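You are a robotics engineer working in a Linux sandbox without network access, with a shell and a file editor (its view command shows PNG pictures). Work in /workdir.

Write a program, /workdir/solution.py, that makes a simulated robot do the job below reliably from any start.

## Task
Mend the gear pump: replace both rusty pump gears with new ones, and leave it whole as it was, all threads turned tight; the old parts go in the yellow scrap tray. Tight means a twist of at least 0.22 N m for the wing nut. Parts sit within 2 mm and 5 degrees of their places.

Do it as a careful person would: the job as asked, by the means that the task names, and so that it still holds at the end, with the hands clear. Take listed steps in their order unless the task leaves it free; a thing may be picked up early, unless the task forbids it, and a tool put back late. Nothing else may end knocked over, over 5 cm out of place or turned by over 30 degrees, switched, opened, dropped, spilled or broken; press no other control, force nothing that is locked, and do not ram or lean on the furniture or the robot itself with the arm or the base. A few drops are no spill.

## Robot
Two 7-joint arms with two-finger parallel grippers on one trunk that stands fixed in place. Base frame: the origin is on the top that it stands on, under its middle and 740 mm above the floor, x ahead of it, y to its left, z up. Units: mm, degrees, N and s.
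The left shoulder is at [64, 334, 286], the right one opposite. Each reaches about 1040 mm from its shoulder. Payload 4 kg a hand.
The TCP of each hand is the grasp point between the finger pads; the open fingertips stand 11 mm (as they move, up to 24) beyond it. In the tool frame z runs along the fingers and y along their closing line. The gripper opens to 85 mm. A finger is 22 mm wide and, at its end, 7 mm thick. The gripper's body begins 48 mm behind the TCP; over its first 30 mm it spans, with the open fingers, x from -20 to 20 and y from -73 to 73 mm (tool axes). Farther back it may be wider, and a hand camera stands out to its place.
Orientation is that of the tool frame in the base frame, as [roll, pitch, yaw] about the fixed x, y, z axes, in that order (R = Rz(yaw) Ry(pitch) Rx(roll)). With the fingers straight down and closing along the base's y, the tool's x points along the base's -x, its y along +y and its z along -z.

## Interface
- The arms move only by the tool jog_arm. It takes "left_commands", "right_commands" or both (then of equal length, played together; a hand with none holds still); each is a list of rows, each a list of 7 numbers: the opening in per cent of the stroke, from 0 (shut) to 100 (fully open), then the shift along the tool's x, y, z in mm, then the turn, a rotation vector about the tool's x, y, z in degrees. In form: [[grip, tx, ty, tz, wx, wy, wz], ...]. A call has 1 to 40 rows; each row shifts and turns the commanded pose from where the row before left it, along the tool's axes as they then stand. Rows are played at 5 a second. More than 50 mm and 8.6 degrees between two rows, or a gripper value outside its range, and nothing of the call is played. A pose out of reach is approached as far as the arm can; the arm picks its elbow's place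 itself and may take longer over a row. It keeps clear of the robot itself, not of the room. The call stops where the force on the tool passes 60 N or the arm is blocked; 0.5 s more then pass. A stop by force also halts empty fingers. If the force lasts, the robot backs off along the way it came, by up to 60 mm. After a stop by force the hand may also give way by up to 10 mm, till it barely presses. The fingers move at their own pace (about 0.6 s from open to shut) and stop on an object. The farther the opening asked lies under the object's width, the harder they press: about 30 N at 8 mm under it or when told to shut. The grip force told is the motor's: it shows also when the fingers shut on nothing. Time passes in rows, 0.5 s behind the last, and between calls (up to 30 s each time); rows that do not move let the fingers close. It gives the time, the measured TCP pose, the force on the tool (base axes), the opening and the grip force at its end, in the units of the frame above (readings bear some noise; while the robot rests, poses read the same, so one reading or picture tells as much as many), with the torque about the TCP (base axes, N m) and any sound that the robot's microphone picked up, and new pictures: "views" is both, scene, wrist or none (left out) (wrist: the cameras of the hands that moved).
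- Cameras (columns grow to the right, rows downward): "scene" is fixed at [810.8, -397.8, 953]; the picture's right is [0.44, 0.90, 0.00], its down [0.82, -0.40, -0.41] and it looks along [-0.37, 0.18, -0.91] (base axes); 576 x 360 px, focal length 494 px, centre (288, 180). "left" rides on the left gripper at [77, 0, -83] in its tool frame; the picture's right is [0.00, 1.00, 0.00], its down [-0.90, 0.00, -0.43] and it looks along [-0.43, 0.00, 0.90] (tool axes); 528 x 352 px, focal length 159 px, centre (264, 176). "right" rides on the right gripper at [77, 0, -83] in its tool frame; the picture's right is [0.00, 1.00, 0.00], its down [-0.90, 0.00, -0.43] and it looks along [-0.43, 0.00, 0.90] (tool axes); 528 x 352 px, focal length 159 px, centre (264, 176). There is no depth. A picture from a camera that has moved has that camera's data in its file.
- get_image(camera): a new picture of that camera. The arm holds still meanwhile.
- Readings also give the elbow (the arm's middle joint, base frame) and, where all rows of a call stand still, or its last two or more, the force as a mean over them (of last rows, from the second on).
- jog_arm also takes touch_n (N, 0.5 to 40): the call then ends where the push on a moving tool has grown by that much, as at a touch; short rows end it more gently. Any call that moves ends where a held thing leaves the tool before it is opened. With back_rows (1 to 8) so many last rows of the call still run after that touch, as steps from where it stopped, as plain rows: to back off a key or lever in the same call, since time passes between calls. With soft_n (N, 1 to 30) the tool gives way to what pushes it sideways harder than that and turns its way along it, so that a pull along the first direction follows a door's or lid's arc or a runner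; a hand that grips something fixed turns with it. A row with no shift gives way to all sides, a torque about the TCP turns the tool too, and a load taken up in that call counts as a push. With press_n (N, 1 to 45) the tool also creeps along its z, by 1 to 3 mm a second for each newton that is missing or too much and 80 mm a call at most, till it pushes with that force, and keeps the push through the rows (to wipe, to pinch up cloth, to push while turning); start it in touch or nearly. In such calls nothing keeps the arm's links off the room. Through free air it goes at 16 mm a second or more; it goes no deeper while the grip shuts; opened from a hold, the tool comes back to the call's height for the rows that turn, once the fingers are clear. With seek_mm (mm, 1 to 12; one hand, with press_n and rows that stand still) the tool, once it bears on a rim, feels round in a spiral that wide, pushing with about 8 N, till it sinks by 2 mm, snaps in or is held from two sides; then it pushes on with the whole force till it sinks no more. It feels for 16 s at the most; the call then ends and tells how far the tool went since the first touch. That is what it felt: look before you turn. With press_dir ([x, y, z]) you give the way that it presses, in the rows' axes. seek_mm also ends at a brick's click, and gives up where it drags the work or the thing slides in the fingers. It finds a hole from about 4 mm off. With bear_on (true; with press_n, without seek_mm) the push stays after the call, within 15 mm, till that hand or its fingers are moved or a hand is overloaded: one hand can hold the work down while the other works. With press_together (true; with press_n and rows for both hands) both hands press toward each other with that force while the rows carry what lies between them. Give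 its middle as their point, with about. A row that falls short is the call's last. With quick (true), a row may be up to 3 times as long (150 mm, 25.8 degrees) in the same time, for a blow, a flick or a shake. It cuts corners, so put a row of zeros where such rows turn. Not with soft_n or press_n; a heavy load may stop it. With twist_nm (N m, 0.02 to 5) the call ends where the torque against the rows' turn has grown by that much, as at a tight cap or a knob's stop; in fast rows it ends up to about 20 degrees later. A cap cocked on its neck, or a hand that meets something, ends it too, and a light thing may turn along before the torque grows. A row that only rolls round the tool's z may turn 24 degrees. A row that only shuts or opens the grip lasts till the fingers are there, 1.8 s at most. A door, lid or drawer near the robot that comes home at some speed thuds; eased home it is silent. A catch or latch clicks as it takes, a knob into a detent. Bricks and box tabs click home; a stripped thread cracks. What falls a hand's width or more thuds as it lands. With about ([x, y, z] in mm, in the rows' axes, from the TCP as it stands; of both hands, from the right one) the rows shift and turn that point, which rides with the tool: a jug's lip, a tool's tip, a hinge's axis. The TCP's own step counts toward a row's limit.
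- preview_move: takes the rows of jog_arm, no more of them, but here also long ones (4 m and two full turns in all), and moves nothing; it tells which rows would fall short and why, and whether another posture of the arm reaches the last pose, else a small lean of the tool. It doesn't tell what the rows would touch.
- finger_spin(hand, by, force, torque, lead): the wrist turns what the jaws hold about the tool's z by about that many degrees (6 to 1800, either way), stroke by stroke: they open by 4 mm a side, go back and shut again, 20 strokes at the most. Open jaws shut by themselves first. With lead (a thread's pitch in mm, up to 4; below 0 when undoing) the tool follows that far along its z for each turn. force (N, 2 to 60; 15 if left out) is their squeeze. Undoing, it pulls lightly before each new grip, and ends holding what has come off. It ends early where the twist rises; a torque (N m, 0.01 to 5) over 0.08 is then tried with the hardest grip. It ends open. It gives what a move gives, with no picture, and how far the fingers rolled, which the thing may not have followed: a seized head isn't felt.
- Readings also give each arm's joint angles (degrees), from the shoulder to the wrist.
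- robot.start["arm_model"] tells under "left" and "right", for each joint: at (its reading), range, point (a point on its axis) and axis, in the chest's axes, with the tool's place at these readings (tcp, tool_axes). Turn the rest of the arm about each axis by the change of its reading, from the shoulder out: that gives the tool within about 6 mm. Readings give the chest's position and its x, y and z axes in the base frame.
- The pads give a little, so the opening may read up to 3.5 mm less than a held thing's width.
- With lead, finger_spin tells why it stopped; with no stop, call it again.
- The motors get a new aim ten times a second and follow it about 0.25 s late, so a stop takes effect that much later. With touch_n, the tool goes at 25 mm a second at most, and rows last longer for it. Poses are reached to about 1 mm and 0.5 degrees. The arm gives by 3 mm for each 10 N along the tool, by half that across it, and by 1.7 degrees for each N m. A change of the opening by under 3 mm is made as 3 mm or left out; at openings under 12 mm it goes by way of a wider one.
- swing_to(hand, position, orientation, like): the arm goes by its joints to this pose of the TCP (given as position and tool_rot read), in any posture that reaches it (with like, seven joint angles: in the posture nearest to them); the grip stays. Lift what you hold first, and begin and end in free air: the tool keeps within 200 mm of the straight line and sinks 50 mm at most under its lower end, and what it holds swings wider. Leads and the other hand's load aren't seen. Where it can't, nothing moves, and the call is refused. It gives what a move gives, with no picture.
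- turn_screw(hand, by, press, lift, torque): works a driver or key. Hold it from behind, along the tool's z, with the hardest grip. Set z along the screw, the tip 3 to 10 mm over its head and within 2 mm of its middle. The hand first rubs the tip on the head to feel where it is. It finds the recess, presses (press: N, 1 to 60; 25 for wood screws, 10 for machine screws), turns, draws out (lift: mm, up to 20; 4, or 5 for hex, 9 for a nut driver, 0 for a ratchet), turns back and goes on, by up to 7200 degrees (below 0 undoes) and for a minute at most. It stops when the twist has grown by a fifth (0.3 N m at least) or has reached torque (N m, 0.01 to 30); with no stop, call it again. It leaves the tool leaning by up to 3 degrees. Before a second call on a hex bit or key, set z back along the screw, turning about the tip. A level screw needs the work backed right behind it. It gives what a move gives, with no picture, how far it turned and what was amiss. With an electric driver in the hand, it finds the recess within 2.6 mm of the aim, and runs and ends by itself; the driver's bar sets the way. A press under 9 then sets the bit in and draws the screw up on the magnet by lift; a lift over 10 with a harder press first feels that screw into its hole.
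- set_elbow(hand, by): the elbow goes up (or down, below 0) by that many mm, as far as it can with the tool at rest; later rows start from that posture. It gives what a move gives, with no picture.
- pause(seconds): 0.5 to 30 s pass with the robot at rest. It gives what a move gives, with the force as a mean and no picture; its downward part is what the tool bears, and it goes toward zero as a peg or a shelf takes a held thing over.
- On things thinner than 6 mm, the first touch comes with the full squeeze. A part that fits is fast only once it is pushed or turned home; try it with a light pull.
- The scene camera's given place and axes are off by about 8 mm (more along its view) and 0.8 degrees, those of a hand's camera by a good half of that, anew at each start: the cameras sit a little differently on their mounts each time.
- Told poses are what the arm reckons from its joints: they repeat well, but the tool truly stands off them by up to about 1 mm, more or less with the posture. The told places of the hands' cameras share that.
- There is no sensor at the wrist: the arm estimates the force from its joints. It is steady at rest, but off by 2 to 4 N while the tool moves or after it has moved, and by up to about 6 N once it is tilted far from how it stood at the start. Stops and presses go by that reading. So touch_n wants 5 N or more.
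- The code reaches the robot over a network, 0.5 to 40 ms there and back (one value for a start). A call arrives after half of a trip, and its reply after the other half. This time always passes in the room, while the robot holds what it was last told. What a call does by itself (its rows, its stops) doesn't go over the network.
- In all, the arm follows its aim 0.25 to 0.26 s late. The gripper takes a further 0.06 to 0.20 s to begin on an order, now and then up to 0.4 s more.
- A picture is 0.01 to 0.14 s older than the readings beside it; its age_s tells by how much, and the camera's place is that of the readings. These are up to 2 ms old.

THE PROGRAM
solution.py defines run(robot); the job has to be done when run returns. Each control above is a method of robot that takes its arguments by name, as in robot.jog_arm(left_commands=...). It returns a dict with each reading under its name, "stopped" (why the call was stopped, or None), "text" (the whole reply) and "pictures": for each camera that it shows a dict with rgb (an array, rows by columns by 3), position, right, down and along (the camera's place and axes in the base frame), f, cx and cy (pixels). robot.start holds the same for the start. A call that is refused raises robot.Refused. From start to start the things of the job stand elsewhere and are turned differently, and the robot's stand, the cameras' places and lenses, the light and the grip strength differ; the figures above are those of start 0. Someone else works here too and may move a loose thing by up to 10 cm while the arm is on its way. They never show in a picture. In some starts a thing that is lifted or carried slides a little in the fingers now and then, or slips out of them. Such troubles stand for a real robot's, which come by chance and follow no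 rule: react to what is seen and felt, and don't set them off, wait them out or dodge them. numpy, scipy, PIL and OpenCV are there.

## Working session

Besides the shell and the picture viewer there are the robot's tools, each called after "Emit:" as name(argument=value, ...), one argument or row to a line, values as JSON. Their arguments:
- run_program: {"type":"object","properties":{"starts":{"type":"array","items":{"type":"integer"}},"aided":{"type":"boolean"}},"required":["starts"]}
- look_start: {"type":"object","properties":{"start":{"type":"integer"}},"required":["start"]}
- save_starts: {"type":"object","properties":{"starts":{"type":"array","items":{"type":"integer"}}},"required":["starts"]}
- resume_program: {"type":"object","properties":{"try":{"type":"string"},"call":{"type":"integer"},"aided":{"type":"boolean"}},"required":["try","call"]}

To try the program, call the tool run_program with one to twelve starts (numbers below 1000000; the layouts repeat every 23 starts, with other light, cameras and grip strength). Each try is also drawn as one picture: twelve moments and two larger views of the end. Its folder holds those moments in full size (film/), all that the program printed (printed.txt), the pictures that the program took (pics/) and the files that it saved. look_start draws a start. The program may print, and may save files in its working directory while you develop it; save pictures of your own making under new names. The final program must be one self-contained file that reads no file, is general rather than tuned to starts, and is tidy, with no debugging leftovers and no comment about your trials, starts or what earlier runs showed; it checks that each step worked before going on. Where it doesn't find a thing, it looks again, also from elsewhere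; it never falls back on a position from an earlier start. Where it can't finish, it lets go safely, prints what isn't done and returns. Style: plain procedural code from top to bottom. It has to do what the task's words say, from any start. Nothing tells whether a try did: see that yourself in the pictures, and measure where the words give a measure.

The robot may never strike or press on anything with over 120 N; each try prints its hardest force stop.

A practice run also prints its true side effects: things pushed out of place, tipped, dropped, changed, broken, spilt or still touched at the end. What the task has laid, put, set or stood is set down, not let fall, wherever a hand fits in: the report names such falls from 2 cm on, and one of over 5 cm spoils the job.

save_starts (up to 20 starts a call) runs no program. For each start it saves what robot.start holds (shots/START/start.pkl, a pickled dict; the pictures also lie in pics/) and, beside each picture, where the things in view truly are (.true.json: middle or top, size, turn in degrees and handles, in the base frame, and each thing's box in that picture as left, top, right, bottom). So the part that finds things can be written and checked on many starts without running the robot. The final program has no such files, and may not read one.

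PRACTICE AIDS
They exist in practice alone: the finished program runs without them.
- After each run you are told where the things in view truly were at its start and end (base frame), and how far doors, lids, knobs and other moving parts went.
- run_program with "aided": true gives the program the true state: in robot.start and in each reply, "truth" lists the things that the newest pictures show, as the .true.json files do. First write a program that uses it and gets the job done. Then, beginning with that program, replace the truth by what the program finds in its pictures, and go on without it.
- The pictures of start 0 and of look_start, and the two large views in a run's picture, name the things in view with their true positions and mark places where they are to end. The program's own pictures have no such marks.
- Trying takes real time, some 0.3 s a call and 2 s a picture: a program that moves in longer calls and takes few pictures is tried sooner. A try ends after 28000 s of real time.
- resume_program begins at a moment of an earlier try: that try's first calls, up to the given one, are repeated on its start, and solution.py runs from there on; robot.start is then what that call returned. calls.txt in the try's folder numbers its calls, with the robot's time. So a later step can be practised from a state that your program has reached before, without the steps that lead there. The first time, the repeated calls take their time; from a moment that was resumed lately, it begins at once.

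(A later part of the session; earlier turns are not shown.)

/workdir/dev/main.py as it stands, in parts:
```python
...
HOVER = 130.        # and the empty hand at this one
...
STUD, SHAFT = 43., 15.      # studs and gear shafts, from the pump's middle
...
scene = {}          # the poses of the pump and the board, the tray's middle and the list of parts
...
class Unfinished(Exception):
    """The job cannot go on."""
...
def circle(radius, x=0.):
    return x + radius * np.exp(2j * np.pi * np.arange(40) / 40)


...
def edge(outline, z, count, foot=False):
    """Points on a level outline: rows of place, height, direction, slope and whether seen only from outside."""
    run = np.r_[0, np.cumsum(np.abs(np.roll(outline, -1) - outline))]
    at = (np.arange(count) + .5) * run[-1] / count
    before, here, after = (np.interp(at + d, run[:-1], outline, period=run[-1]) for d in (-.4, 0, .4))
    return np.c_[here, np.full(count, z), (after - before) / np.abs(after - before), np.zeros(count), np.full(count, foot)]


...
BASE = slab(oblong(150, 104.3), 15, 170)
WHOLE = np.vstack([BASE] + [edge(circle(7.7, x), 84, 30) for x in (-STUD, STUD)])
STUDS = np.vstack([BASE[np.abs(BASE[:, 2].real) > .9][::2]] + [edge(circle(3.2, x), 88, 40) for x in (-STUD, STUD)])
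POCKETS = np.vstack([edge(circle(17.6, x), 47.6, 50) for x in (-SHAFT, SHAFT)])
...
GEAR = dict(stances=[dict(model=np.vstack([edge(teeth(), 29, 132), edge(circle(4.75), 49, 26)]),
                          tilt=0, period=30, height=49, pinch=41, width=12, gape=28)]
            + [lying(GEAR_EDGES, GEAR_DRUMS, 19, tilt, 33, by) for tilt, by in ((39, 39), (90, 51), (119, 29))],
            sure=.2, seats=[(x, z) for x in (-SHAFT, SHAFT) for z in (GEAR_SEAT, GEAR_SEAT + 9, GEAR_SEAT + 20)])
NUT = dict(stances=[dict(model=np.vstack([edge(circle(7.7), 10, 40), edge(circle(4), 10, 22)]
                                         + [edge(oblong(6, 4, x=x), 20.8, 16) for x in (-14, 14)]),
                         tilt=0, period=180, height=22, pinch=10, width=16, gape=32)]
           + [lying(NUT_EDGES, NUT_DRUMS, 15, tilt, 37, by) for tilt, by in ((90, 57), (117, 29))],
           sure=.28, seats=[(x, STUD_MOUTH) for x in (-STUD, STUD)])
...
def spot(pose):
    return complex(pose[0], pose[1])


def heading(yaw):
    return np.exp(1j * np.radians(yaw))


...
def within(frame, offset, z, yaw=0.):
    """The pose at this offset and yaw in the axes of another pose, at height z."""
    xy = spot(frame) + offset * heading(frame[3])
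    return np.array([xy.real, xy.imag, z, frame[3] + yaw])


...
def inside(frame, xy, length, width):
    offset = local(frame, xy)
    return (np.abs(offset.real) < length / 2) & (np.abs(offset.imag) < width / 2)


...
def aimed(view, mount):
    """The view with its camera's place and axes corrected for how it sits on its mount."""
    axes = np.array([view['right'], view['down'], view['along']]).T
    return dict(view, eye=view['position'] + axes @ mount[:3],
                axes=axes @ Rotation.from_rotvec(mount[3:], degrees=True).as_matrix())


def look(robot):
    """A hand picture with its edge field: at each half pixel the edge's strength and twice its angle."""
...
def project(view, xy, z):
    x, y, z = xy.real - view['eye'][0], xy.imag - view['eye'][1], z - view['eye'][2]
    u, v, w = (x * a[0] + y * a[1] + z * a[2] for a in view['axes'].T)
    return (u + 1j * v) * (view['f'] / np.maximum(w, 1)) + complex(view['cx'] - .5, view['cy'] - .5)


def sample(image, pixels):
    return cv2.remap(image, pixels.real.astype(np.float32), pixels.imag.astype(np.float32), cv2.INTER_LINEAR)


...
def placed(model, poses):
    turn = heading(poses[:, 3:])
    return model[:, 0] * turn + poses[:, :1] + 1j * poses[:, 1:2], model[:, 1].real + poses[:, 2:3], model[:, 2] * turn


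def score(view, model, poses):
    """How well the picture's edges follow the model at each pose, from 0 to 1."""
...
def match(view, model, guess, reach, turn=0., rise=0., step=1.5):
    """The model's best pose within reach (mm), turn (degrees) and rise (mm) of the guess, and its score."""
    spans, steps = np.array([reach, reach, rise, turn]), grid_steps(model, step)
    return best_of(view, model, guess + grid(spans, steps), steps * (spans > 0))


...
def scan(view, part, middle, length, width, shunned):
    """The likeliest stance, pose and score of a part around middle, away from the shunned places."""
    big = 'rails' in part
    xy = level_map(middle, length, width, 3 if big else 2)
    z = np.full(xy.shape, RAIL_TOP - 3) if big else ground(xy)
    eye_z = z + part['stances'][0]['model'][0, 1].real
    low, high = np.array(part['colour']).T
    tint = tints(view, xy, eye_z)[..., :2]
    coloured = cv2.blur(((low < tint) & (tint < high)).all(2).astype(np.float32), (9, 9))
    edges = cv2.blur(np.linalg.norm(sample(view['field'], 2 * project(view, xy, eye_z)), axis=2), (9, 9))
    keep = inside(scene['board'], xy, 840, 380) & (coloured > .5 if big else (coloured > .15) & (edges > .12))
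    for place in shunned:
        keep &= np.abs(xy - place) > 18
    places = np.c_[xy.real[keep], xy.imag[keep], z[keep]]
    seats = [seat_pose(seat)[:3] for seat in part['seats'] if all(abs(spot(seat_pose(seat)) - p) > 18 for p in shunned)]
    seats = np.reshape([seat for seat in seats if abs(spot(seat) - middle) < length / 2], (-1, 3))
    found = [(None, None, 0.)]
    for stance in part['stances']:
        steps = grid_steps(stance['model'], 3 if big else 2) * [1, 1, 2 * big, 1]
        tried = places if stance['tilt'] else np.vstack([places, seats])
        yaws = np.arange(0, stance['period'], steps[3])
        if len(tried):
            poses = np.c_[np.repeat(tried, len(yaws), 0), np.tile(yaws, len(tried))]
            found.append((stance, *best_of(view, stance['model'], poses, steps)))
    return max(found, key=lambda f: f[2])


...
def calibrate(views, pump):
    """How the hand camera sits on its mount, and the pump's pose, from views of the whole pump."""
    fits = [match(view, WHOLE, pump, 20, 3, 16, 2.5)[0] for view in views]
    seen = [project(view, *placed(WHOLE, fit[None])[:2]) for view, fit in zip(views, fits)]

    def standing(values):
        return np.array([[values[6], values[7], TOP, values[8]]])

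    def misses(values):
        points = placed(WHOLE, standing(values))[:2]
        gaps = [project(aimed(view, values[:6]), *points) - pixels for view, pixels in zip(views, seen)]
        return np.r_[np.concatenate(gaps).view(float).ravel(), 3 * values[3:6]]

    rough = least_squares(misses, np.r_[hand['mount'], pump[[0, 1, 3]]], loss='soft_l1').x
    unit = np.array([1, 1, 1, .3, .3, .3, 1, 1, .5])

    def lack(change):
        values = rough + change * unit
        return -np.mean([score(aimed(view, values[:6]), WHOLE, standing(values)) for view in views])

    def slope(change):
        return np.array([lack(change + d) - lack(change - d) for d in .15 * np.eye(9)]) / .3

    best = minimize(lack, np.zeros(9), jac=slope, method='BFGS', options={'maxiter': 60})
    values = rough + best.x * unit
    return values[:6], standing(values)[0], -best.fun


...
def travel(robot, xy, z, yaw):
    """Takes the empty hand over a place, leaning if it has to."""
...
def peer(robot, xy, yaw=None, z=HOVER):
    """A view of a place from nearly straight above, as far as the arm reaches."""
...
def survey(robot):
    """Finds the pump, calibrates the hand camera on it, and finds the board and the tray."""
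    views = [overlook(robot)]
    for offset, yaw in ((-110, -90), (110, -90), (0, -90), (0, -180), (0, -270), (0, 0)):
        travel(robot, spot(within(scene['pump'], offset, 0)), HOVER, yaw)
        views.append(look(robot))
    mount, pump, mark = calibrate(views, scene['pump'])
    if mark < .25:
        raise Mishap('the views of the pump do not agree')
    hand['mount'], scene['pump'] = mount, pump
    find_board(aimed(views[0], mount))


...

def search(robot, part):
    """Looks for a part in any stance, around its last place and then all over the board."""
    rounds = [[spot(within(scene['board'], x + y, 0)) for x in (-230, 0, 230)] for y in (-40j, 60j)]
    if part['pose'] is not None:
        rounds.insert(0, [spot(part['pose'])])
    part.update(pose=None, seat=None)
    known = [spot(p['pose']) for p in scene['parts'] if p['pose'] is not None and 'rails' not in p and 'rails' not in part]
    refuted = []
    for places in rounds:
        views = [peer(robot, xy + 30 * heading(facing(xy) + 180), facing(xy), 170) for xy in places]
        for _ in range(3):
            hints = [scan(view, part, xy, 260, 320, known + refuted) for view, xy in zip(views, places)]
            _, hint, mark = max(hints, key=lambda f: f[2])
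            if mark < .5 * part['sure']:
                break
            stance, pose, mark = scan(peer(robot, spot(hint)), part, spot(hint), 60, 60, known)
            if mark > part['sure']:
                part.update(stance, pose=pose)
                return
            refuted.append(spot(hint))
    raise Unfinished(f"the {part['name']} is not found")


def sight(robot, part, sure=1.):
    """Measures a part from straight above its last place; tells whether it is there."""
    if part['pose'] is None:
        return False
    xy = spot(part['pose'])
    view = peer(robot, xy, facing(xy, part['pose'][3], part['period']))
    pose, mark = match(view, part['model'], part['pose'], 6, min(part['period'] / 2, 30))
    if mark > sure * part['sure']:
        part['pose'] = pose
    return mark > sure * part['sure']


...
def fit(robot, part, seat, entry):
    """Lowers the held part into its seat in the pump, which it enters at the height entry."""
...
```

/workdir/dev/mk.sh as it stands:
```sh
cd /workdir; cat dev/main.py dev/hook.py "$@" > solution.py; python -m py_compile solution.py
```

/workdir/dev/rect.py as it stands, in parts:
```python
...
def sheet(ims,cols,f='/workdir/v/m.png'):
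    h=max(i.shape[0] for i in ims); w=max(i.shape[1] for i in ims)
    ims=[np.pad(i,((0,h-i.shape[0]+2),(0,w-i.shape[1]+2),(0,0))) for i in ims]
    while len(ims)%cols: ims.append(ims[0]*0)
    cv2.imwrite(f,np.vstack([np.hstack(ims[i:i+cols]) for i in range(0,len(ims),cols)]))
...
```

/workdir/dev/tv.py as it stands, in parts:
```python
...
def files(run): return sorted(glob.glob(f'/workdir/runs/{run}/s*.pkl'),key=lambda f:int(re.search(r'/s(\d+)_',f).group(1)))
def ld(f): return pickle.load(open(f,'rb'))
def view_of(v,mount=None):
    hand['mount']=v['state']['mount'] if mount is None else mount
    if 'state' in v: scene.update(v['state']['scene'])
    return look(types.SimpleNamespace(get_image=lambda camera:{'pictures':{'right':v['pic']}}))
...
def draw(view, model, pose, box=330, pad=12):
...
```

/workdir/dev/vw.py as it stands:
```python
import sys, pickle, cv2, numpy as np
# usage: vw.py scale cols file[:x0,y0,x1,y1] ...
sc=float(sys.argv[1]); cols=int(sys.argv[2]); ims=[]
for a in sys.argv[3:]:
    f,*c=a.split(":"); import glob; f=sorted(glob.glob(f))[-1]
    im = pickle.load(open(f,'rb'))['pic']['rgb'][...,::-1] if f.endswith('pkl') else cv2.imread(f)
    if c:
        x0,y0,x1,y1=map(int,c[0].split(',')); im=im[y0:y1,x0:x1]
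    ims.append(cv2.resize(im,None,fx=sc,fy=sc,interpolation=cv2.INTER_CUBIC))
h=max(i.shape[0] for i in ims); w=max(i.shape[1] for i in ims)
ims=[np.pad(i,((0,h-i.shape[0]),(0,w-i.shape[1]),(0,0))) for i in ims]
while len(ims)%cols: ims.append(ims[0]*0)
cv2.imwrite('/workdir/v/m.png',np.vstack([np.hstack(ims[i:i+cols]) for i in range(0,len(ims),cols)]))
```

View /workdir/v/m.png

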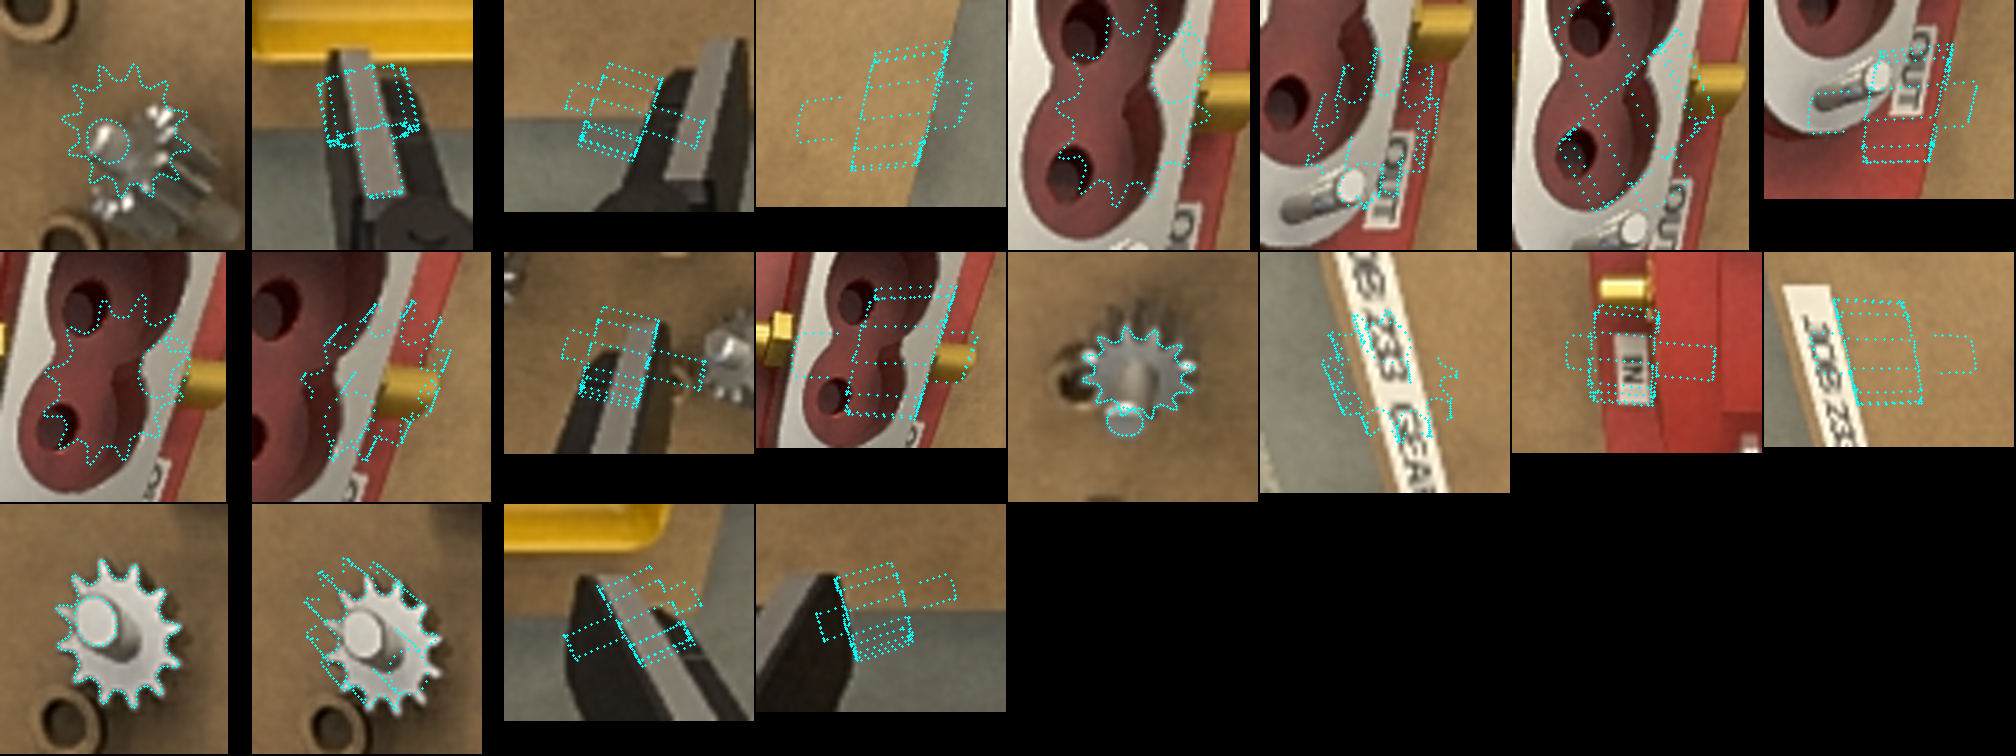

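```bash
cd /workdir/dev; python - <<'E'
s=open('main.py').read()
s=s.replace("""    edges = cv2.blur(np.linalg.norm(sample(view['field'], 2 * project(view, xy, eye_z)), axis=2), (9, 9))
    keep = inside(scene['board'], xy, 840, 380) & (coloured > .5 if big else (coloured > .15) & (edges > .12))
""","""    pixels = project(view, xy, eye_z)
    edges = cv2.blur(np.linalg.norm(sample(view['field'], 2 * pixels), axis=2), (9, 9))
    keep = inside(scene['board'], xy, 840, 380) & (coloured > .5 if big else (coloured > .15) & (edges > .12))
    keep &= (pixels.imag > 5) & (pixels.imag < 188)
""")
open('main.py','w').write(s)
E
cat > up.py <<'E'
GEAR['stances'] = GEAR['stances'][:1]; NUT['stances'] = NUT['stances'][:1]
E
sh mk.sh dev/up.py; grep -n "seat_pose(seat):" main.py
```

```text
155:def seat_pose(seat):
```

Emit:
run_program(
  starts=[4],
  aided=true,
)

```text
start 4: the program ran to its end; ended at 89 s after 48 calls; force stops 0; side effects: none; picture: runs/017_start4/film.png
truly, at the start (base frame, mm): new pump gear middle [345.0, -181.0, 37.0], turned 4.0 degrees; new pump gear middle [715.0, -335.0, 37.0], turned -7.0 degrees; bronze wear plate middle [475.0, -183.0, 64.0], turned 0.0 degrees; red pump cover middle [475.0, -183.0, 79.0], turned 0.0 degrees; wing nut middle [432.0, -183.0, 97.0], turned 0.0 degrees; wing nut middle [518.0, -183.0, 97.0], turned 0.0 degrees; scrap top [690.0, -140.0, 16.0], turned 0.0 degrees; gear pump leaflet middle [428.0, 103.0, 133.0], turned -6.0 degrees; red pump body middle [475.0, -183.0, 56.0], turned 0.0 degrees; gear pump job board middle [475.0, -195.0, 11.0], turned 0.0 degrees
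truly, at the end (base frame, mm): new pump gear middle [345.0, -181.0, 37.0], turned 4.0 degrees; new pump gear middle [715.0, -335.0, 37.0], turned -7.0 degrees; bronze wear plate middle [475.0, -183.0, 64.0], turned 0.0 degrees; red pump cover middle [475.0, -183.0, 79.0], turned 0.0 degrees; wing nut middle [432.0, -183.0, 97.0], turned 0.0 degrees; wing nut middle [518.0, -183.0, 97.0], turned 0.0 degrees; scrap top [690.0, -140.0, 16.0], turned 0.0 degrees; red pump body middle [475.0, -183.0, 56.0], turned 0.0 degrees; gear pump job board middle [475.0, -195.0, 11.0], turned 0.0 degrees; gear pump leaflet middle [428.0, 103.0, 133.0], turned -6.0 degrees; yellow scrap tray middle [690.0, -140.0, 26.0], turned 0.0 degrees
Not finished: the new gear is not found
t 89.0
```

```bash
cd /workdir; cut -c1-150 runs/017_start4/log.txt; R=runs/017_start4; python dev/vw.py 1.3 3 "$R/s008*" "$R/s009*" "$R/s010*" "$R/s011*" "$R/s012*" "$R/s013*"
```

```text
  40.5 cal [0.28, -5.52, 2.55, 0.17, -0.23, -0.35] [475.95, -183.18, 12.0, 0.38] 0.45
  40.5 s007 find_board board  [ 478.7 -195.3   12.     0.6] 0.43 err 3.7 -0.3 12.0 0.6 
  40.5 == search new gear
  52.6 s010 scan gear  [ 325.1 -188.6   12.    21.9] 0.11 err -19.9 -7.6 0.0 -12.1 
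  52.6 s010 scan gear  [ 522.6 -311.6   12.    10.5] 0.12 err -192.4 23.4 0.0 -12.5 
  52.6 s010 scan gear  [ 717.2 -335.3   12.    22.6] 0.55 err 2.2 -0.3 0.0 -0.4 
  54.0 s011 scan gear  [ 716.3 -335.    12.    22.7] 0.72 err 1.3 0.0 0.0 -0.3 
  54.0 == search new gear
  67.0 s014 scan gear  [ 121.4 -371.1    0.    28.6] 0.08 err -223.6 -190.1 -12.0 -5.4 
  67.0 s014 scan gear  [ 523.3 -311.3   12.     8. ] 0.13 err -191.7 23.7 0.0 -15.0 
  67.0 s014 scan gear  [ 724.  -364.3    0.     1.9] 0.11 err 9.0 -29.3 -12.0 8.9 
  69.2 s015 scan gear  [ 518.3 -327.4   12.     5.5] 0.10 err -196.7 7.6 0.0 12.5 
  69.2 s015 scan gear  [ 121.4 -371.1    0.    28.6] 0.08 err -223.6 -190.1 -12.0 -5.4 
  69.2 s015 scan gear  [ 506.2 -312.5   12.    27.5] 0.13 err 161.2 -131.5 0.0 -6.5 
  69.2 s015 scan gear  [ 724.  -364.3    0.     1.9] 0.11 err 9.0 -29.3 -12.0 8.9 
  70.2 s016 scan gear  [ 527.4 -340.7   12.    16.2] 0.12 err -187.6 -5.7 0.0 -6.8 
  70.2 s016 scan gear  [ 121.4 -371.1    0.    28.6] 0.08 err -223.6 -190.1 -12.0 -5.4 
  70.2 s016 scan gear  [ 518.9 -224.8   28.    11.4] 0.12 err 173.9 -43.8 16.0 7.4 
  70.2 s016 scan gear  [ 724.  -364.3    0.     1.9] 0.11 err 9.0 -29.3 -12.0 8.9 
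  71.6 s017 scan gear  [ 521.9 -222.1   28.    16.2] 0.12 err 176.9 -41.1 16.0 12.2 
  84.7 s020 scan gear  [ 323.6 -185.8   12.    15.6] 0.11 err -21.4 -4.8 0.0 11.6 
  84.7 s020 scan gear  [590.  -11.7   0.    9.9] 0.15 err 245.0 169.3 -12.0 5.9 
  84.7 s020 scan gear  [651.8 -28.4   0.   25. ] 0.08 err -63.2 306.6 -12.0 2.0 
  86.4 s021 scan gear  [620.5  -8.2   0.   17.9] 0.08 err 275.5 172.8 -12.0 13.9 
  86.4 s021 scan gear  [ 323.6 -185.8   12.    15.6] 0.11 err -21.4 -4.8 0.0 11.6 
  86.4 s021 scan gear  [554.4  -8.5   0.    9.3] 0.14 err 209.4 172.5 -12.0 5.3 
  86.4 s021 scan gear  [651.8 -28.4   0.   25. ] 0.08 err -63.2 306.6 -12.0 2.0 
  87.3 s022 scan gear  [581.8  -3.6   0.    6.1] 0.08 err 236.8 177.4 -12.0 2.1 
  87.3 s022 scan gear  [ 323.6 -185.8   12.    15.6] 0.11 err -21.4 -4.8 0.0 11.6 
  87.3 s022 scan gear  [ 507.4 -143.8   28.    18.2] 0.14 err 162.4 37.2 16.0 14.2 
  87.3 s022 scan gear  [651.8 -28.4   0.   25. ] 0.08 err -63.2 306.6 -12.0 2.0 
  89.0 s023 scan gear  [ 518.9 -143.9   28.    13.7] 0.16 err 173.9 37.1 16.0 9.7 
```

View /workdir/v/m.png

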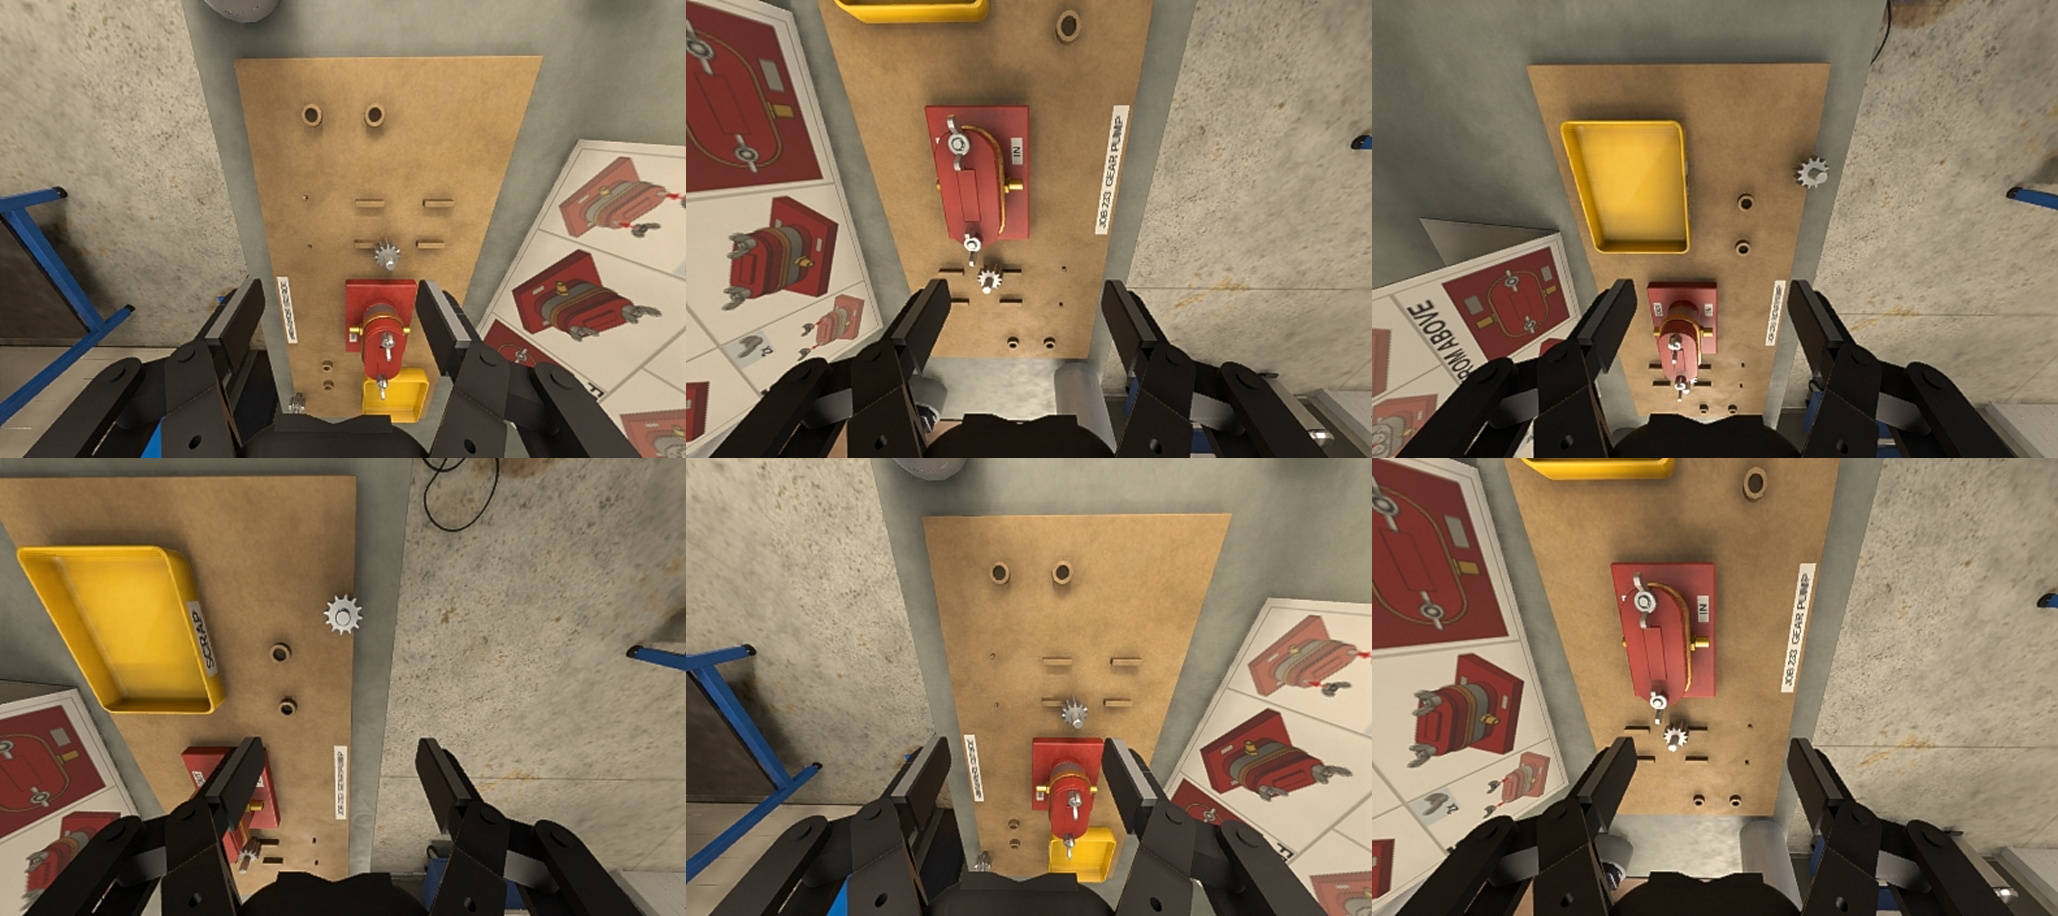

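```bash
cd /workdir/dev; python - <<'E'
s=open('main.py').read()
a=s.index('def search('); b=s.index('def sight(')
s=s[:a]+'''def search(robot, part):
    """Looks for a part in any stance, around its last place and then all over the board."""
    places = [spot(within(scene['board'], x + y, 0)) for y in (-45j, 70j) for x in (85, 255, -85, -255)]
    if part['pose'] is not None:
        places.insert(0, spot(part['pose']))
    part.update(pose=None, seat=None)
    known = [spot(p['pose']) for p in scene['parts'] if p['pose'] is not None and 'rails' not in p and 'rails' not in part]
    for xy in places:
        _, hint, mark = scan(peer(robot, xy, z=170), part, xy, 240, 340, known)
        if mark > .8 * part['sure']:
            stance, pose, mark = scan(peer(robot, spot(hint)), part, spot(hint), 60, 60, known)
            if mark > part['sure']:
                part.update(stance, pose=pose)
                return
    raise Unfinished(f"the {part['name']} is not found")


'''+s[b:]
s=s.replace('''    for offset, yaw in ((-110, -90), (110, -90), (0, -90), (0, -180), (0, -270), (0, 0)):
        travel(robot, spot(within(scene['pump'], offset, 0)), HOVER, yaw)
        views.append(look(robot))
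''','''    for aside, yaw in ((0, 0), (62, 0), (62, -90), (62, -180), (0, -180), (62, -270)):
        travel(robot, spot(scene['pump']) + aside * heading(yaw), HOVER, yaw)
        views.append(look(robot))
''')
s=s.replace('''WHOLE = np.vstack([BASE] + [edge(circle(7.7, x), 84, 30) for x in (-STUD, STUD)])
''','''RINGS = np.vstack([edge(circle(7.7, x), 84, 30) for x in (-STUD, STUD)])
''')
s=s.replace('''    fits = [match(view, WHOLE, pump, 20, 3, 16, 2.5)[0] for view in views]
    seen = [project(view, *placed(WHOLE, fit[None])[:2]) for view, fit in zip(views, fits)]
''','''    whole, sharp = np.vstack([BASE, RINGS]), np.vstack([STUDS, RINGS])
    fits = [match(view, whole, pump, 20, 3, 16, 2.5)[0] for view in views]
    seen = [project(view, *placed(whole, fit[None])[:2]) for view, fit in zip(views, fits)]
''')
s=s.replace("points = placed(WHOLE, standing(values))[:2]","points = placed(whole, standing(values))[:2]")
s=s.replace("score(aimed(view, values[:6]), WHOLE, standing(values))","score(aimed(view, values[:6]), sharp, standing(values))")
s=s.replace("STUDS = np.vstack([BASE[np.abs(BASE[:, 2].real) > .9][::2]] +","STUDS = np.vstack([BASE[np.abs(BASE[:, 2].real) > .9]] +")
open('main.py','w').write(s)
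E
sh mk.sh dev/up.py
```

```text
(no output)
```

Emit:
run_program(
  starts=[4],
  aided=true,
)

```text
start 4: the program ran to its end; ended at 1034 s after 678 calls; force stops 0; side effects: none; picture: runs/018_start4/film.png
truly, at the start (base frame, mm): new pump gear middle [345.0, -181.0, 37.0], turned 4.0 degrees; new pump gear middle [715.0, -335.0, 37.0], turned -7.0 degrees; bronze wear plate middle [475.0, -183.0, 64.0], turned 0.0 degrees; red pump cover middle [475.0, -183.0, 79.0], turned 0.0 degrees; wing nut middle [432.0, -183.0, 97.0], turned 0.0 degrees; wing nut middle [518.0, -183.0, 97.0], turned 0.0 degrees; scrap top [690.0, -140.0, 16.0], turned 0.0 degrees; gear pump leaflet middle [428.0, 103.0, 133.0], turned -6.0 degrees; red pump body middle [475.0, -183.0, 56.0], turned 0.0 degrees; gear pump job board middle [475.0, -195.0, 11.0], turned 0.0 degrees
truly, at the end (base frame, mm): new pump gear middle [490.0, -183.0, 56.0], turned -104.0 degrees; new pump gear middle [460.0, -183.0, 56.0], turned 0.0 degrees; bronze wear plate middle [475.0, -184.0, 64.0], turned -1.0 degrees; red pump cover middle [475.0, -183.0, 79.0], turned 0.0 degrees; wing nut middle [432.0, -184.0, 97.0], turned -40.0 degrees; wing nut middle [518.0, -184.0, 97.0], turned -39.0 degrees; rusty pump gear middle [647.0, -151.0, 41.0], turned 1.0 degrees; rusty pump gear middle [692.0, -171.0, 41.0], turned 15.0 degrees; scrap top [690.0, -140.0, 16.0], turned 0.0 degrees; red pump body middle [475.0, -184.0, 56.0], turned 0.0 degrees; gear pump job board middle [475.0, -195.0, 11.0], turned 0.0 degrees; yellow scrap tray middle [690.0, -140.0, 26.0], turned 0.0 degrees; gear pump leaflet middle [428.0, 103.0, 133.0], turned -6.0 degrees
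The pump is mended.
t 1033.9
```

```bash
cd /workdir; grep -v " pull " runs/018_start4/log.txt | cut -c1-200; grep pull runs/018_start4/log.txt | tr '\n' ';'
```

```text
  36.6 cal [2.62, -4.0, 2.72, 0.48, -0.88, 0.16] [475.58, -182.98, 12.0, -0.36] 0.55
  36.6 s007 find_board board  [ 476.5 -194.4   12.    -0.3] 0.46 err 1.5 0.6 12.0 -0.3 
  36.6 == search new gear
  42.1 s008 scan gear  [ 522.7 -226.4   28.     4.6] 0.14 err 177.7 -45.4 16.0 0.6 
  43.8 s009 scan gear  [ 714.9 -335.5   12.    21.9] 0.58 err -0.1 -0.5 0.0 -1.1 
  45.0 s010 scan gear  [ 715.8 -335.8   12.    21.9] 0.71 err 0.8 -0.8 0.0 -1.1 
  45.0 == search new gear
  46.8 s011 scan gear  [ 517.6 -149.9   28.    14.2] 0.12 err 172.6 31.1 16.0 10.2 
  48.4 s012 scan gear  [ 814.5 -379.5    0.    12.2] 0.12 err 99.5 -44.5 -12.0 -10.8 
  51.0 s013 scan gear  [ 346.4 -181.    12.     2.9] 0.63 err 1.4 -0.0 0.0 -1.1 
  56.5 s014 scan gear  [ 345.7 -181.    12.     2.9] 0.66 err 0.7 -0.0 0.0 -1.1 
  56.5 == take_off new gear
  58.7 s015 sight gear  [ 345.7 -181.    12.     2.7] 0.65 err 0.7 -0.0 0.0 -1.3 
  62.5 s016 pick gear  [ 345.2 -180.8   12.     2.7] 0.36 err 0.2 0.2 0.0 -1.3 
  82.3 LOWER new gear off [-0.1  0.3 -0.1] then [-0.1 -0.1] short 0.1 hold [ -0.2 -41.4  -0.4] F [-2.2 -0.8  0.2]
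  87.2 s018 sight gear  [477.1 -78.7  12.   -0.1] 0.63 err 0.1 0.3 0.0 -0.1 
  87.2 == take_off wing nut
  88.4 s019 find_pump body S [ 476.1 -183.7   12.    -0.4] 0.67 err 1.1 -0.7 0.0 -0.4 
  88.4 s019 come_to_nut wing  [ 432.6 -183.3   86.     0.1] 0.59 err 0.6 -0.3 0.0 0.1 
 216.2 free at 2186.0
 226.4 LOWER wing nut off [ 0.2 -0.1  0.1] then [ 0.3 -0.3] short 0.2 hold [  0. -10.   0.] F [-1.2  0.6  1.3]
 231.9 s022 sight wing  [411.7 -78.2  12.  -12.9] 0.68 err 0.7 -0.2 0.0 0.1 
 231.9 == take_off wing nut
 233.3 s023 find_pump body S [ 476.1 -183.5   12.    -0.2] 0.69 err 1.1 -0.5 0.0 -0.2 
 233.3 s023 come_to_nut wing  [ 518.4 -183.5   86.    -0.5] 0.60 err 0.4 -0.5 0.0 -0.5 
 362.6 free at 2166.0
 374.0 LOWER wing nut off [ 0.2  0.2 -0.2] then [-0.4 -0.2] short -0.7 hold [  0. -10.   0.] F [-1.   0.3  1.1]
 379.3 s026 sight wing  [542.4 -78.9  12.   10.3] 0.67 err 0.4 0.1 0.0 -0.7 
 379.3 == take_off cover
 380.7 s027 find_pump body S [ 476.2 -184.1   12.    -0.1] 0.68 err 1.2 -0.1 0.0 -0.1 
 400.6 LOWER cover off [ 0.4  0.8 -0.3] then [0.9 0.7] short -0.2 hold [-0.1 -7.5 -0.3] F [-0.3  0.  -2.6]
 410.4 s029 sight cover  [ 312.7 -118.9   22.    -1.1] 0.57 err 0.7 0.1 0.0 -1.1 
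 410.4 == take_off wear plate
 416.1 s030 find_pump body S [ 475.8 -184.    12.    -0.1] 0.66 err 0.8 0.0 0.0 -0.1 
 435.5 LOWER wear plate off [0.1 0.3 0.2] then [-0.   0.1] short -0.4 hold [-0.1 -4.9 -0.1] F [-1.  -1.2 -2.9]
 445.4 s032 sight plate  [ 311.1 -203.1   22.    -0.2] 0.68 err 0.1 -0.1 0.0 -0.2 
 445.4 == throw_out rusty gear
 450.8 s033 find_pump body O [ 476.  -184.4   12.    -0.3] 0.69 err 1.0 -0.4 0.0 -0.3 
 471.8 LOWER rusty gear off [-0.1  0.1  0.1] then [-0.1  0.4] short -0.0 hold [  0.8 -40.9   0. ] F [-1.8 -1.9 -0.5]
 476.8 s036 sight gear  [ 647.9 -151.1   16.    -1.7] 0.33 err 0.9 -0.1 0.0 -2.7 
 476.8 == throw_out rusty gear
 478.6 s037 find_pump body O [ 475.9 -184.2   12.    -0.1] 0.70 err 0.9 -0.2 0.0 -0.1 
 499.8 LOWER rusty gear off [ 0.  -0.2  0.1] then [0.6 0. ] short 0.0 hold [  0.5 -40.6  -0.4] F [-0.2 -1.7 -0.3]
 505.8 s040 sight gear  [ 692.2 -171.    16.   -16.4] 0.35 err 0.2 -0.0 0.0 -1.4 
 505.8 == put_in new gear
 507.6 s041 find_pump body O [ 476.2 -183.6   12.    -0.1] 0.69 err 1.2 0.4 0.0 -0.1 
 510.4 s042 sight gear  [ 715.7 -335.8   12.    22.2] 0.71 err 0.7 -0.8 0.0 -0.8 
 515.7 s043 pick gear  [ 715.5 -335.4   12.    22.2] 0.63 err 0.5 -0.4 0.0 -0.8 
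 526.8 s044 check_hold gear  [ 460.  -183.6  115.  -180.1] 0.26 err -0.0 0.4 1.0 -0.1 
 526.8 hold 0.9 0.26
 536.4 LOWER new gear off [ 0.2 -0.5  0. ] then [-0.2 -0.2] short -0.2 hold [ -0.8 -41.3   0.1] F [-1.  -0.6  1. ]
 541.2 s045 find_pump body O [ 476. -184.   12.    0.] 0.69 err 1.0 0.0 0.0 0.0 
 541.2 s045 fit gear  [ 461.  -183.7   31.     0. ] 0.68 err 1.0 -0.7 0.0 -1.0 
 541.2 == put_in new gear
 542.1 s046 find_pump body O [ 475.8 -183.8   12.    -0.1] 0.69 err 0.8 0.2 0.0 -0.1 
 543.4 s047 sight gear  [477.6 -79.   12.   -0.6] 0.62 err 0.6 -0.0 0.0 -0.6 
 547.1 s048 pick gear  [477.6 -78.8  12.   -0.6] 0.62 err 0.6 0.2 0.0 -0.6 
 557.1 s049 check_hold gear  [ 490.2 -183.4  114.2 -165. ] 0.17 err 0.2 -0.4 0.2 -1.0 tilt 1 
 557.1 hold 0.45 0.17
 566.7 LOWER new gear off [-0.8  0.1  0.1] then [-0.2  0.1] short -0.2 hold [  0.3 -41.2   0.2] F [-1.  -0.8 -0.6]
 571.4 s050 find_pump body O [ 475.9 -184.    12.    -0.1] 0.68 err 0.9 -0.0 0.0 -0.1 
 571.4 s050 fit gear  [ 490.6 -184.    31.    14.9] 0.78 err 0.6 0.0 0.0 -1.1 
 571.4 == put_in wear plate
 572.3 s051 find_pump body O [ 475.6 -183.9   12.    -0.1] 0.68 err 0.6 0.1 0.0 -0.1 
 577.8 s052 sight plate  [ 311.2 -203.2   22.    -0.3] 0.68 err 0.2 -0.2 0.0 -0.3 
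 582.8 s053 pick plate  [ 311.3 -203.3   22.    -0.3] 0.54 err 0.3 -0.3 0.0 -0.3 
 593.7 s054 check_hold plate  [ 475.7 -184.1  113.     0.1] 0.50 err 0.7 -0.1 -0.0 0.1 
 593.7 hold -0.11 0.5
 602.6 LOWER wear plate off [-0.3 -0.7 -0.2] then [0.  0.3] short 0.49 hold [-0.2 -4.2  0.3] F [-0.6 -0.4 -2.6]
 611.5 s055 find_pump body O [ 476.2 -183.9   12.    -0.1] 0.33 err 1.2 0.1 0.0 -0.1 
 611.5 s055 fit plate  [ 475.1 -183.9   60.    -0.5] 0.56 err 0.1 0.1 0.0 -0.5 
 611.5 == put_in cover
 612.4 s056 find_pump body S [ 476.  -183.8   12.    -0.2] 0.67 err 1.0 0.2 0.0 -0.2 
 617.9 s057 sight cover  [ 312.7 -118.8   22.    -0.9] 0.56 err 0.7 0.2 0.0 -0.9 
 622.4 s058 pick cover  [ 312.9 -118.7   22.    -0.9] 0.56 err 0.9 0.3 0.0 -0.9 
 633.9 s059 check_hold cover  [ 476.1 -184.2  112.9   -0.4] 0.56 err 1.1 -0.2 0.9 -0.4 
 633.9 hold 0.03 0.56
 642.0 LOWER cover off [-0.5  1.  -0.1] then [-0.   0.6] short 0.5 hold [ 0.  -7.8 -0.2] F [-0.8 -1.1 -3.2]
 651.2 s060 find_pump body S [ 476.3 -183.9   12.    -0.1] 0.68 err 1.3 0.1 0.0 -0.1 
 651.2 s060 fit cover  [ 476.1 -183.3   68.    -0.9] 0.45 err 1.1 -0.3 0.0 -0.9 
 651.2 == put_in wing nut
 652.1 s061 find_pump body S [ 476.2 -184.    12.    -0.1] 0.68 err 1.2 0.0 0.0 -0.1 
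 653.6 s062 sight wing  [411.6 -78.2  12.  -12.6] 0.67 err 0.6 -0.2 0.0 0.4 
 658.4 s063 pick wing  [411.2 -78.   12.  -12.6] 0.66 err 0.2 0.0 0.0 0.4 
 668.4 s064 check_hold wing  [ 433.7 -184.2  115.7 -179.9] 0.61 err 0.7 -0.2 0.7 0.1 
 668.4 hold 1.12 0.61
 673.7 LOWER wing nut off [ 0.1 -0.  -0.3] then [-0.4 -0. ] short 0.1 hold [  0.1 -10.5   0.1] F [-1.2 -0.8 -0.5]
 677.0 s065 find_pump body S [ 475.7 -183.8   12.    -0.1] 0.62 err 0.7 0.2 0.0 -0.1 
 677.0 s065 fit wing  [ 432.2 -183.7   93.5    0.2] 0.57 err 0.2 0.3 -0.5 -0.8 
 677.0 == screw_on wing nut
 678.4 s066 find_pump body S [ 476.2 -184.1   12.    -0.1] 0.62 err 1.2 -0.1 0.0 -0.1 
 678.4 s066 come_to_nut wing  [ 432.1 -184.    93.5    0.2] 0.57 err 0.1 0.0 -0.5 -0.8 
 810.3   jog turn_nut-roll [433.1, -183.8, 111.7] [-1.3, -1.0, -0.4] 0.02 16.1 ['stopped in row 5 (right hand): the torque grew by the amount asked; the commanded pose is now the measured one']
 833.5 snug [0.02, 0.17, 0.33, 0.45, 0.19, 0.52, 0.49, 0.13, 0.17, 0.5, 0.13, 0.14, 0.47, 0.59, 0.57, 0.4, 0.5, 0.6, 0.52, 0.66] -69.2 0
 839.4 s068 find_pump body S [ 476.4 -183.5   12.    -0.2] 0.66 err 1.4 0.5 0.0 -0.2 
 839.4 s068 screw_on wing  [ 433.4 -183.4   87.5  -40.5] 0.60 err 1.4 0.6 1.5 -0.5 
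 839.4 tight [ 433.4 -183.4   87.5  -40.5] 0.6
 839.4 == put_in wing nut
 840.3 s069 find_pump body S [ 476.3 -183.6   12.    -0.2] 0.65 err 1.3 0.4 0.0 -0.2 
 842.3 s070 sight wing  [542.9 -78.3  12.   10.8] 0.67 err 0.9 -0.3 0.0 -0.2 
 848.0 s071 pick wing  [542.3 -78.3  12.   10.8] 0.65 err 0.3 -0.3 0.0 -0.2 
 858.0 s072 check_hold wing  [ 519.1 -184.4  115.1 -180.1] 0.45 err 1.1 -0.4 1.1 -0.1 
 858.0 hold 0.85 0.45
 863.5 LOWER wing nut off [-0.2  0.7  0.4] then [0.  0.4] short 0.5 hold [ 0.1 -9.9 -0. ] F [-1.8 -1.3  0. ]
 868.0 s073 find_pump body S [ 476.5 -183.2   12.    -0.1] 0.68 err 1.5 0.8 0.0 -0.1 
 868.0 s073 fit wing  [ 519.3 -183.4   93.5    1. ] 0.62 err 1.3 -0.4 -0.5 -1.0 
 868.0 == screw_on wing nut
 869.4 s074 find_pump body S [ 476.4 -183.6   12.    -0.1] 0.67 err 1.4 0.4 0.0 -0.1 
 869.4 s074 come_to_nut wing  [ 519.1 -183.7   93.5    0.8] 0.63 err 1.1 -0.7 -0.5 -1.2 
 997.8   jog turn_nut-roll [519.5, -183.7, 112.9] [-2.1, -1.6, -0.3] -0.11 16.1 ['stopped in row 5 (right hand): the torque grew by the amount asked; the commanded pose is now the measured one']
1026.4 snug [-0.11, 0.21, 0.3, 0.18, 0.22, 0.18, 0.45, 0.44, 0.13, 0.29, 0.45, 0.19, 0.33, 0.26, 0.6, 0.6, 0.37, 0.32, 0.36, 0.61, 0.61, 0.33, 0.42, 0.41, 0.66] -68.2 0
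1032.4 s076 find_pump body S [ 476.3 -183.6   12.    -0.3] 0.64 err 1.3 0.4 0.0 -0.3 
1032.4 s076 screw_on wing  [ 519.3 -183.8   84.6  -39.3] 0.60 err 1.3 0.2 -1.4 -0.3 
1032.4 tight [ 519.3 -183.8   84.6  -39.3] 0.6
 207.3 pull 0.0 -9.2 -0.2; 210.2 pull 0.0 -8.3 -0.1; 213.2 pull 0.0 -10.3 -1.2; 216.2 pull 3.4 -0.6 0.3; 355.2 pull 0.1 -8.9 0.0; 358.9 pull 0.0 -8.4 0.1; 362.6 pull 2.9 0.1 -1.1; 706.4 pull 0.1 -9.3 -0.3; 897.1 pull 0.0 -9.6 -1.0;
```

View /workdir/runs/018_start4/film.png

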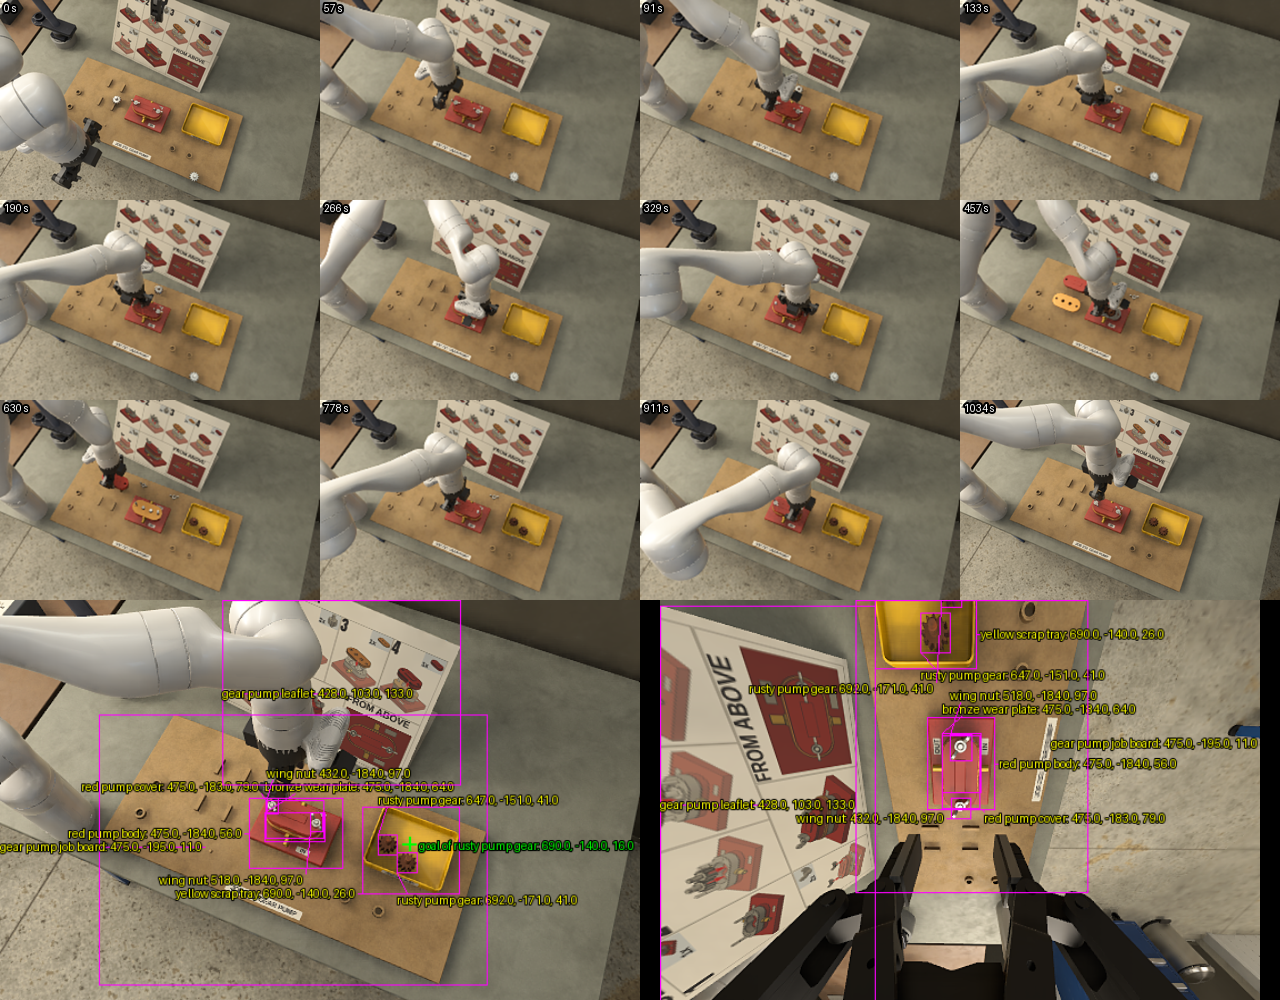

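```bash
cd /workdir/dev; cp main.py main_v2.py
cat > p4.py <<'E'
from tv import *
A=[ld(f) for f in files('016_start8')]
ims=[]
for k in (35,33,32):
    v=A[k]; w=view_of(v); scene['tray']=np.array([689,-140,12,0.]); scene['parts']=[]
    for st in GEAR['stances']:
        p,m=match(w,st['model'],np.array([654,-239,12,0.]),8,180,step=2)
        print(k,st['tilt'],len(st['model']),p,'%.2f'%m); ims.append(draw(w,st['model'],p,300))
sheet(ims,4)
E
python p4.py; head -3 ../runs/018_start4/calls.txt | cut -c1-200; ls -l --time-style=full-iso ../runs/018_start4/solution.py ../runs/018_start4/s001* ../runs/018_start4/s076* ../runs/018_start4/film.png ../runs/017_start4/film.png
```

```text
35 0 158 [ 657.72 -235.52   12.   -129.97] 0.09
35 39 217 [ 653.36 -240.84   12.     34.67] 0.14
35 90 193 [ 658.8  -243.44   12.     27.33] 0.14
35 119 210 [ 655.06 -242.28   12.   -150.99] 0.15
33 0 158 [ 646.3  -247.22   12.    139.21] 0.12
33 39 217 [ 651.58 -241.88   12.     28.33] 0.17
33 90 193 [ 660.22 -247.16   12.     82.56] 0.15
33 119 210 [ 657.26 -247.28   12.    -37.76] 0.14
32 0 158 [ 645.46 -247.4    12.    -45.02] 0.14
32 39 217 [ 653.28 -246.62   12.     -2.01] 0.18
32 90 193 [ 656.38 -234.92   12.     72.26] 0.11
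32 119 210 [ 654.   -241.92   12.   -149.68] 0.16
1 2.1 s jog_arm
2 18.0 s swing_to
3 21.1 s jog_arm
-rw-r--r-- 1 agent agent 1758720 1970-01-01 00:00:00.000000000 +0000 ../runs/017_start4/film.png
-rw-r--r-- 1 agent agent 1822166 1970-01-01 00:00:00.000000000 +0000 ../runs/018_start4/film.png
-rw-r--r-- 1 agent agent  562902 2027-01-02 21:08:57.772517473 +0000 ../runs/018_start4/s001_survey-overlook.pkl
-rw-r--r-- 1 agent agent  565325 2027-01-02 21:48:21.637847650 +0000 ../runs/018_start4/s076_find_pump-peer.pkl
-rw-r--r-- 1 agent agent   46104 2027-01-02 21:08:41.256327769 +0000 ../runs/018_start4/solution.py
```

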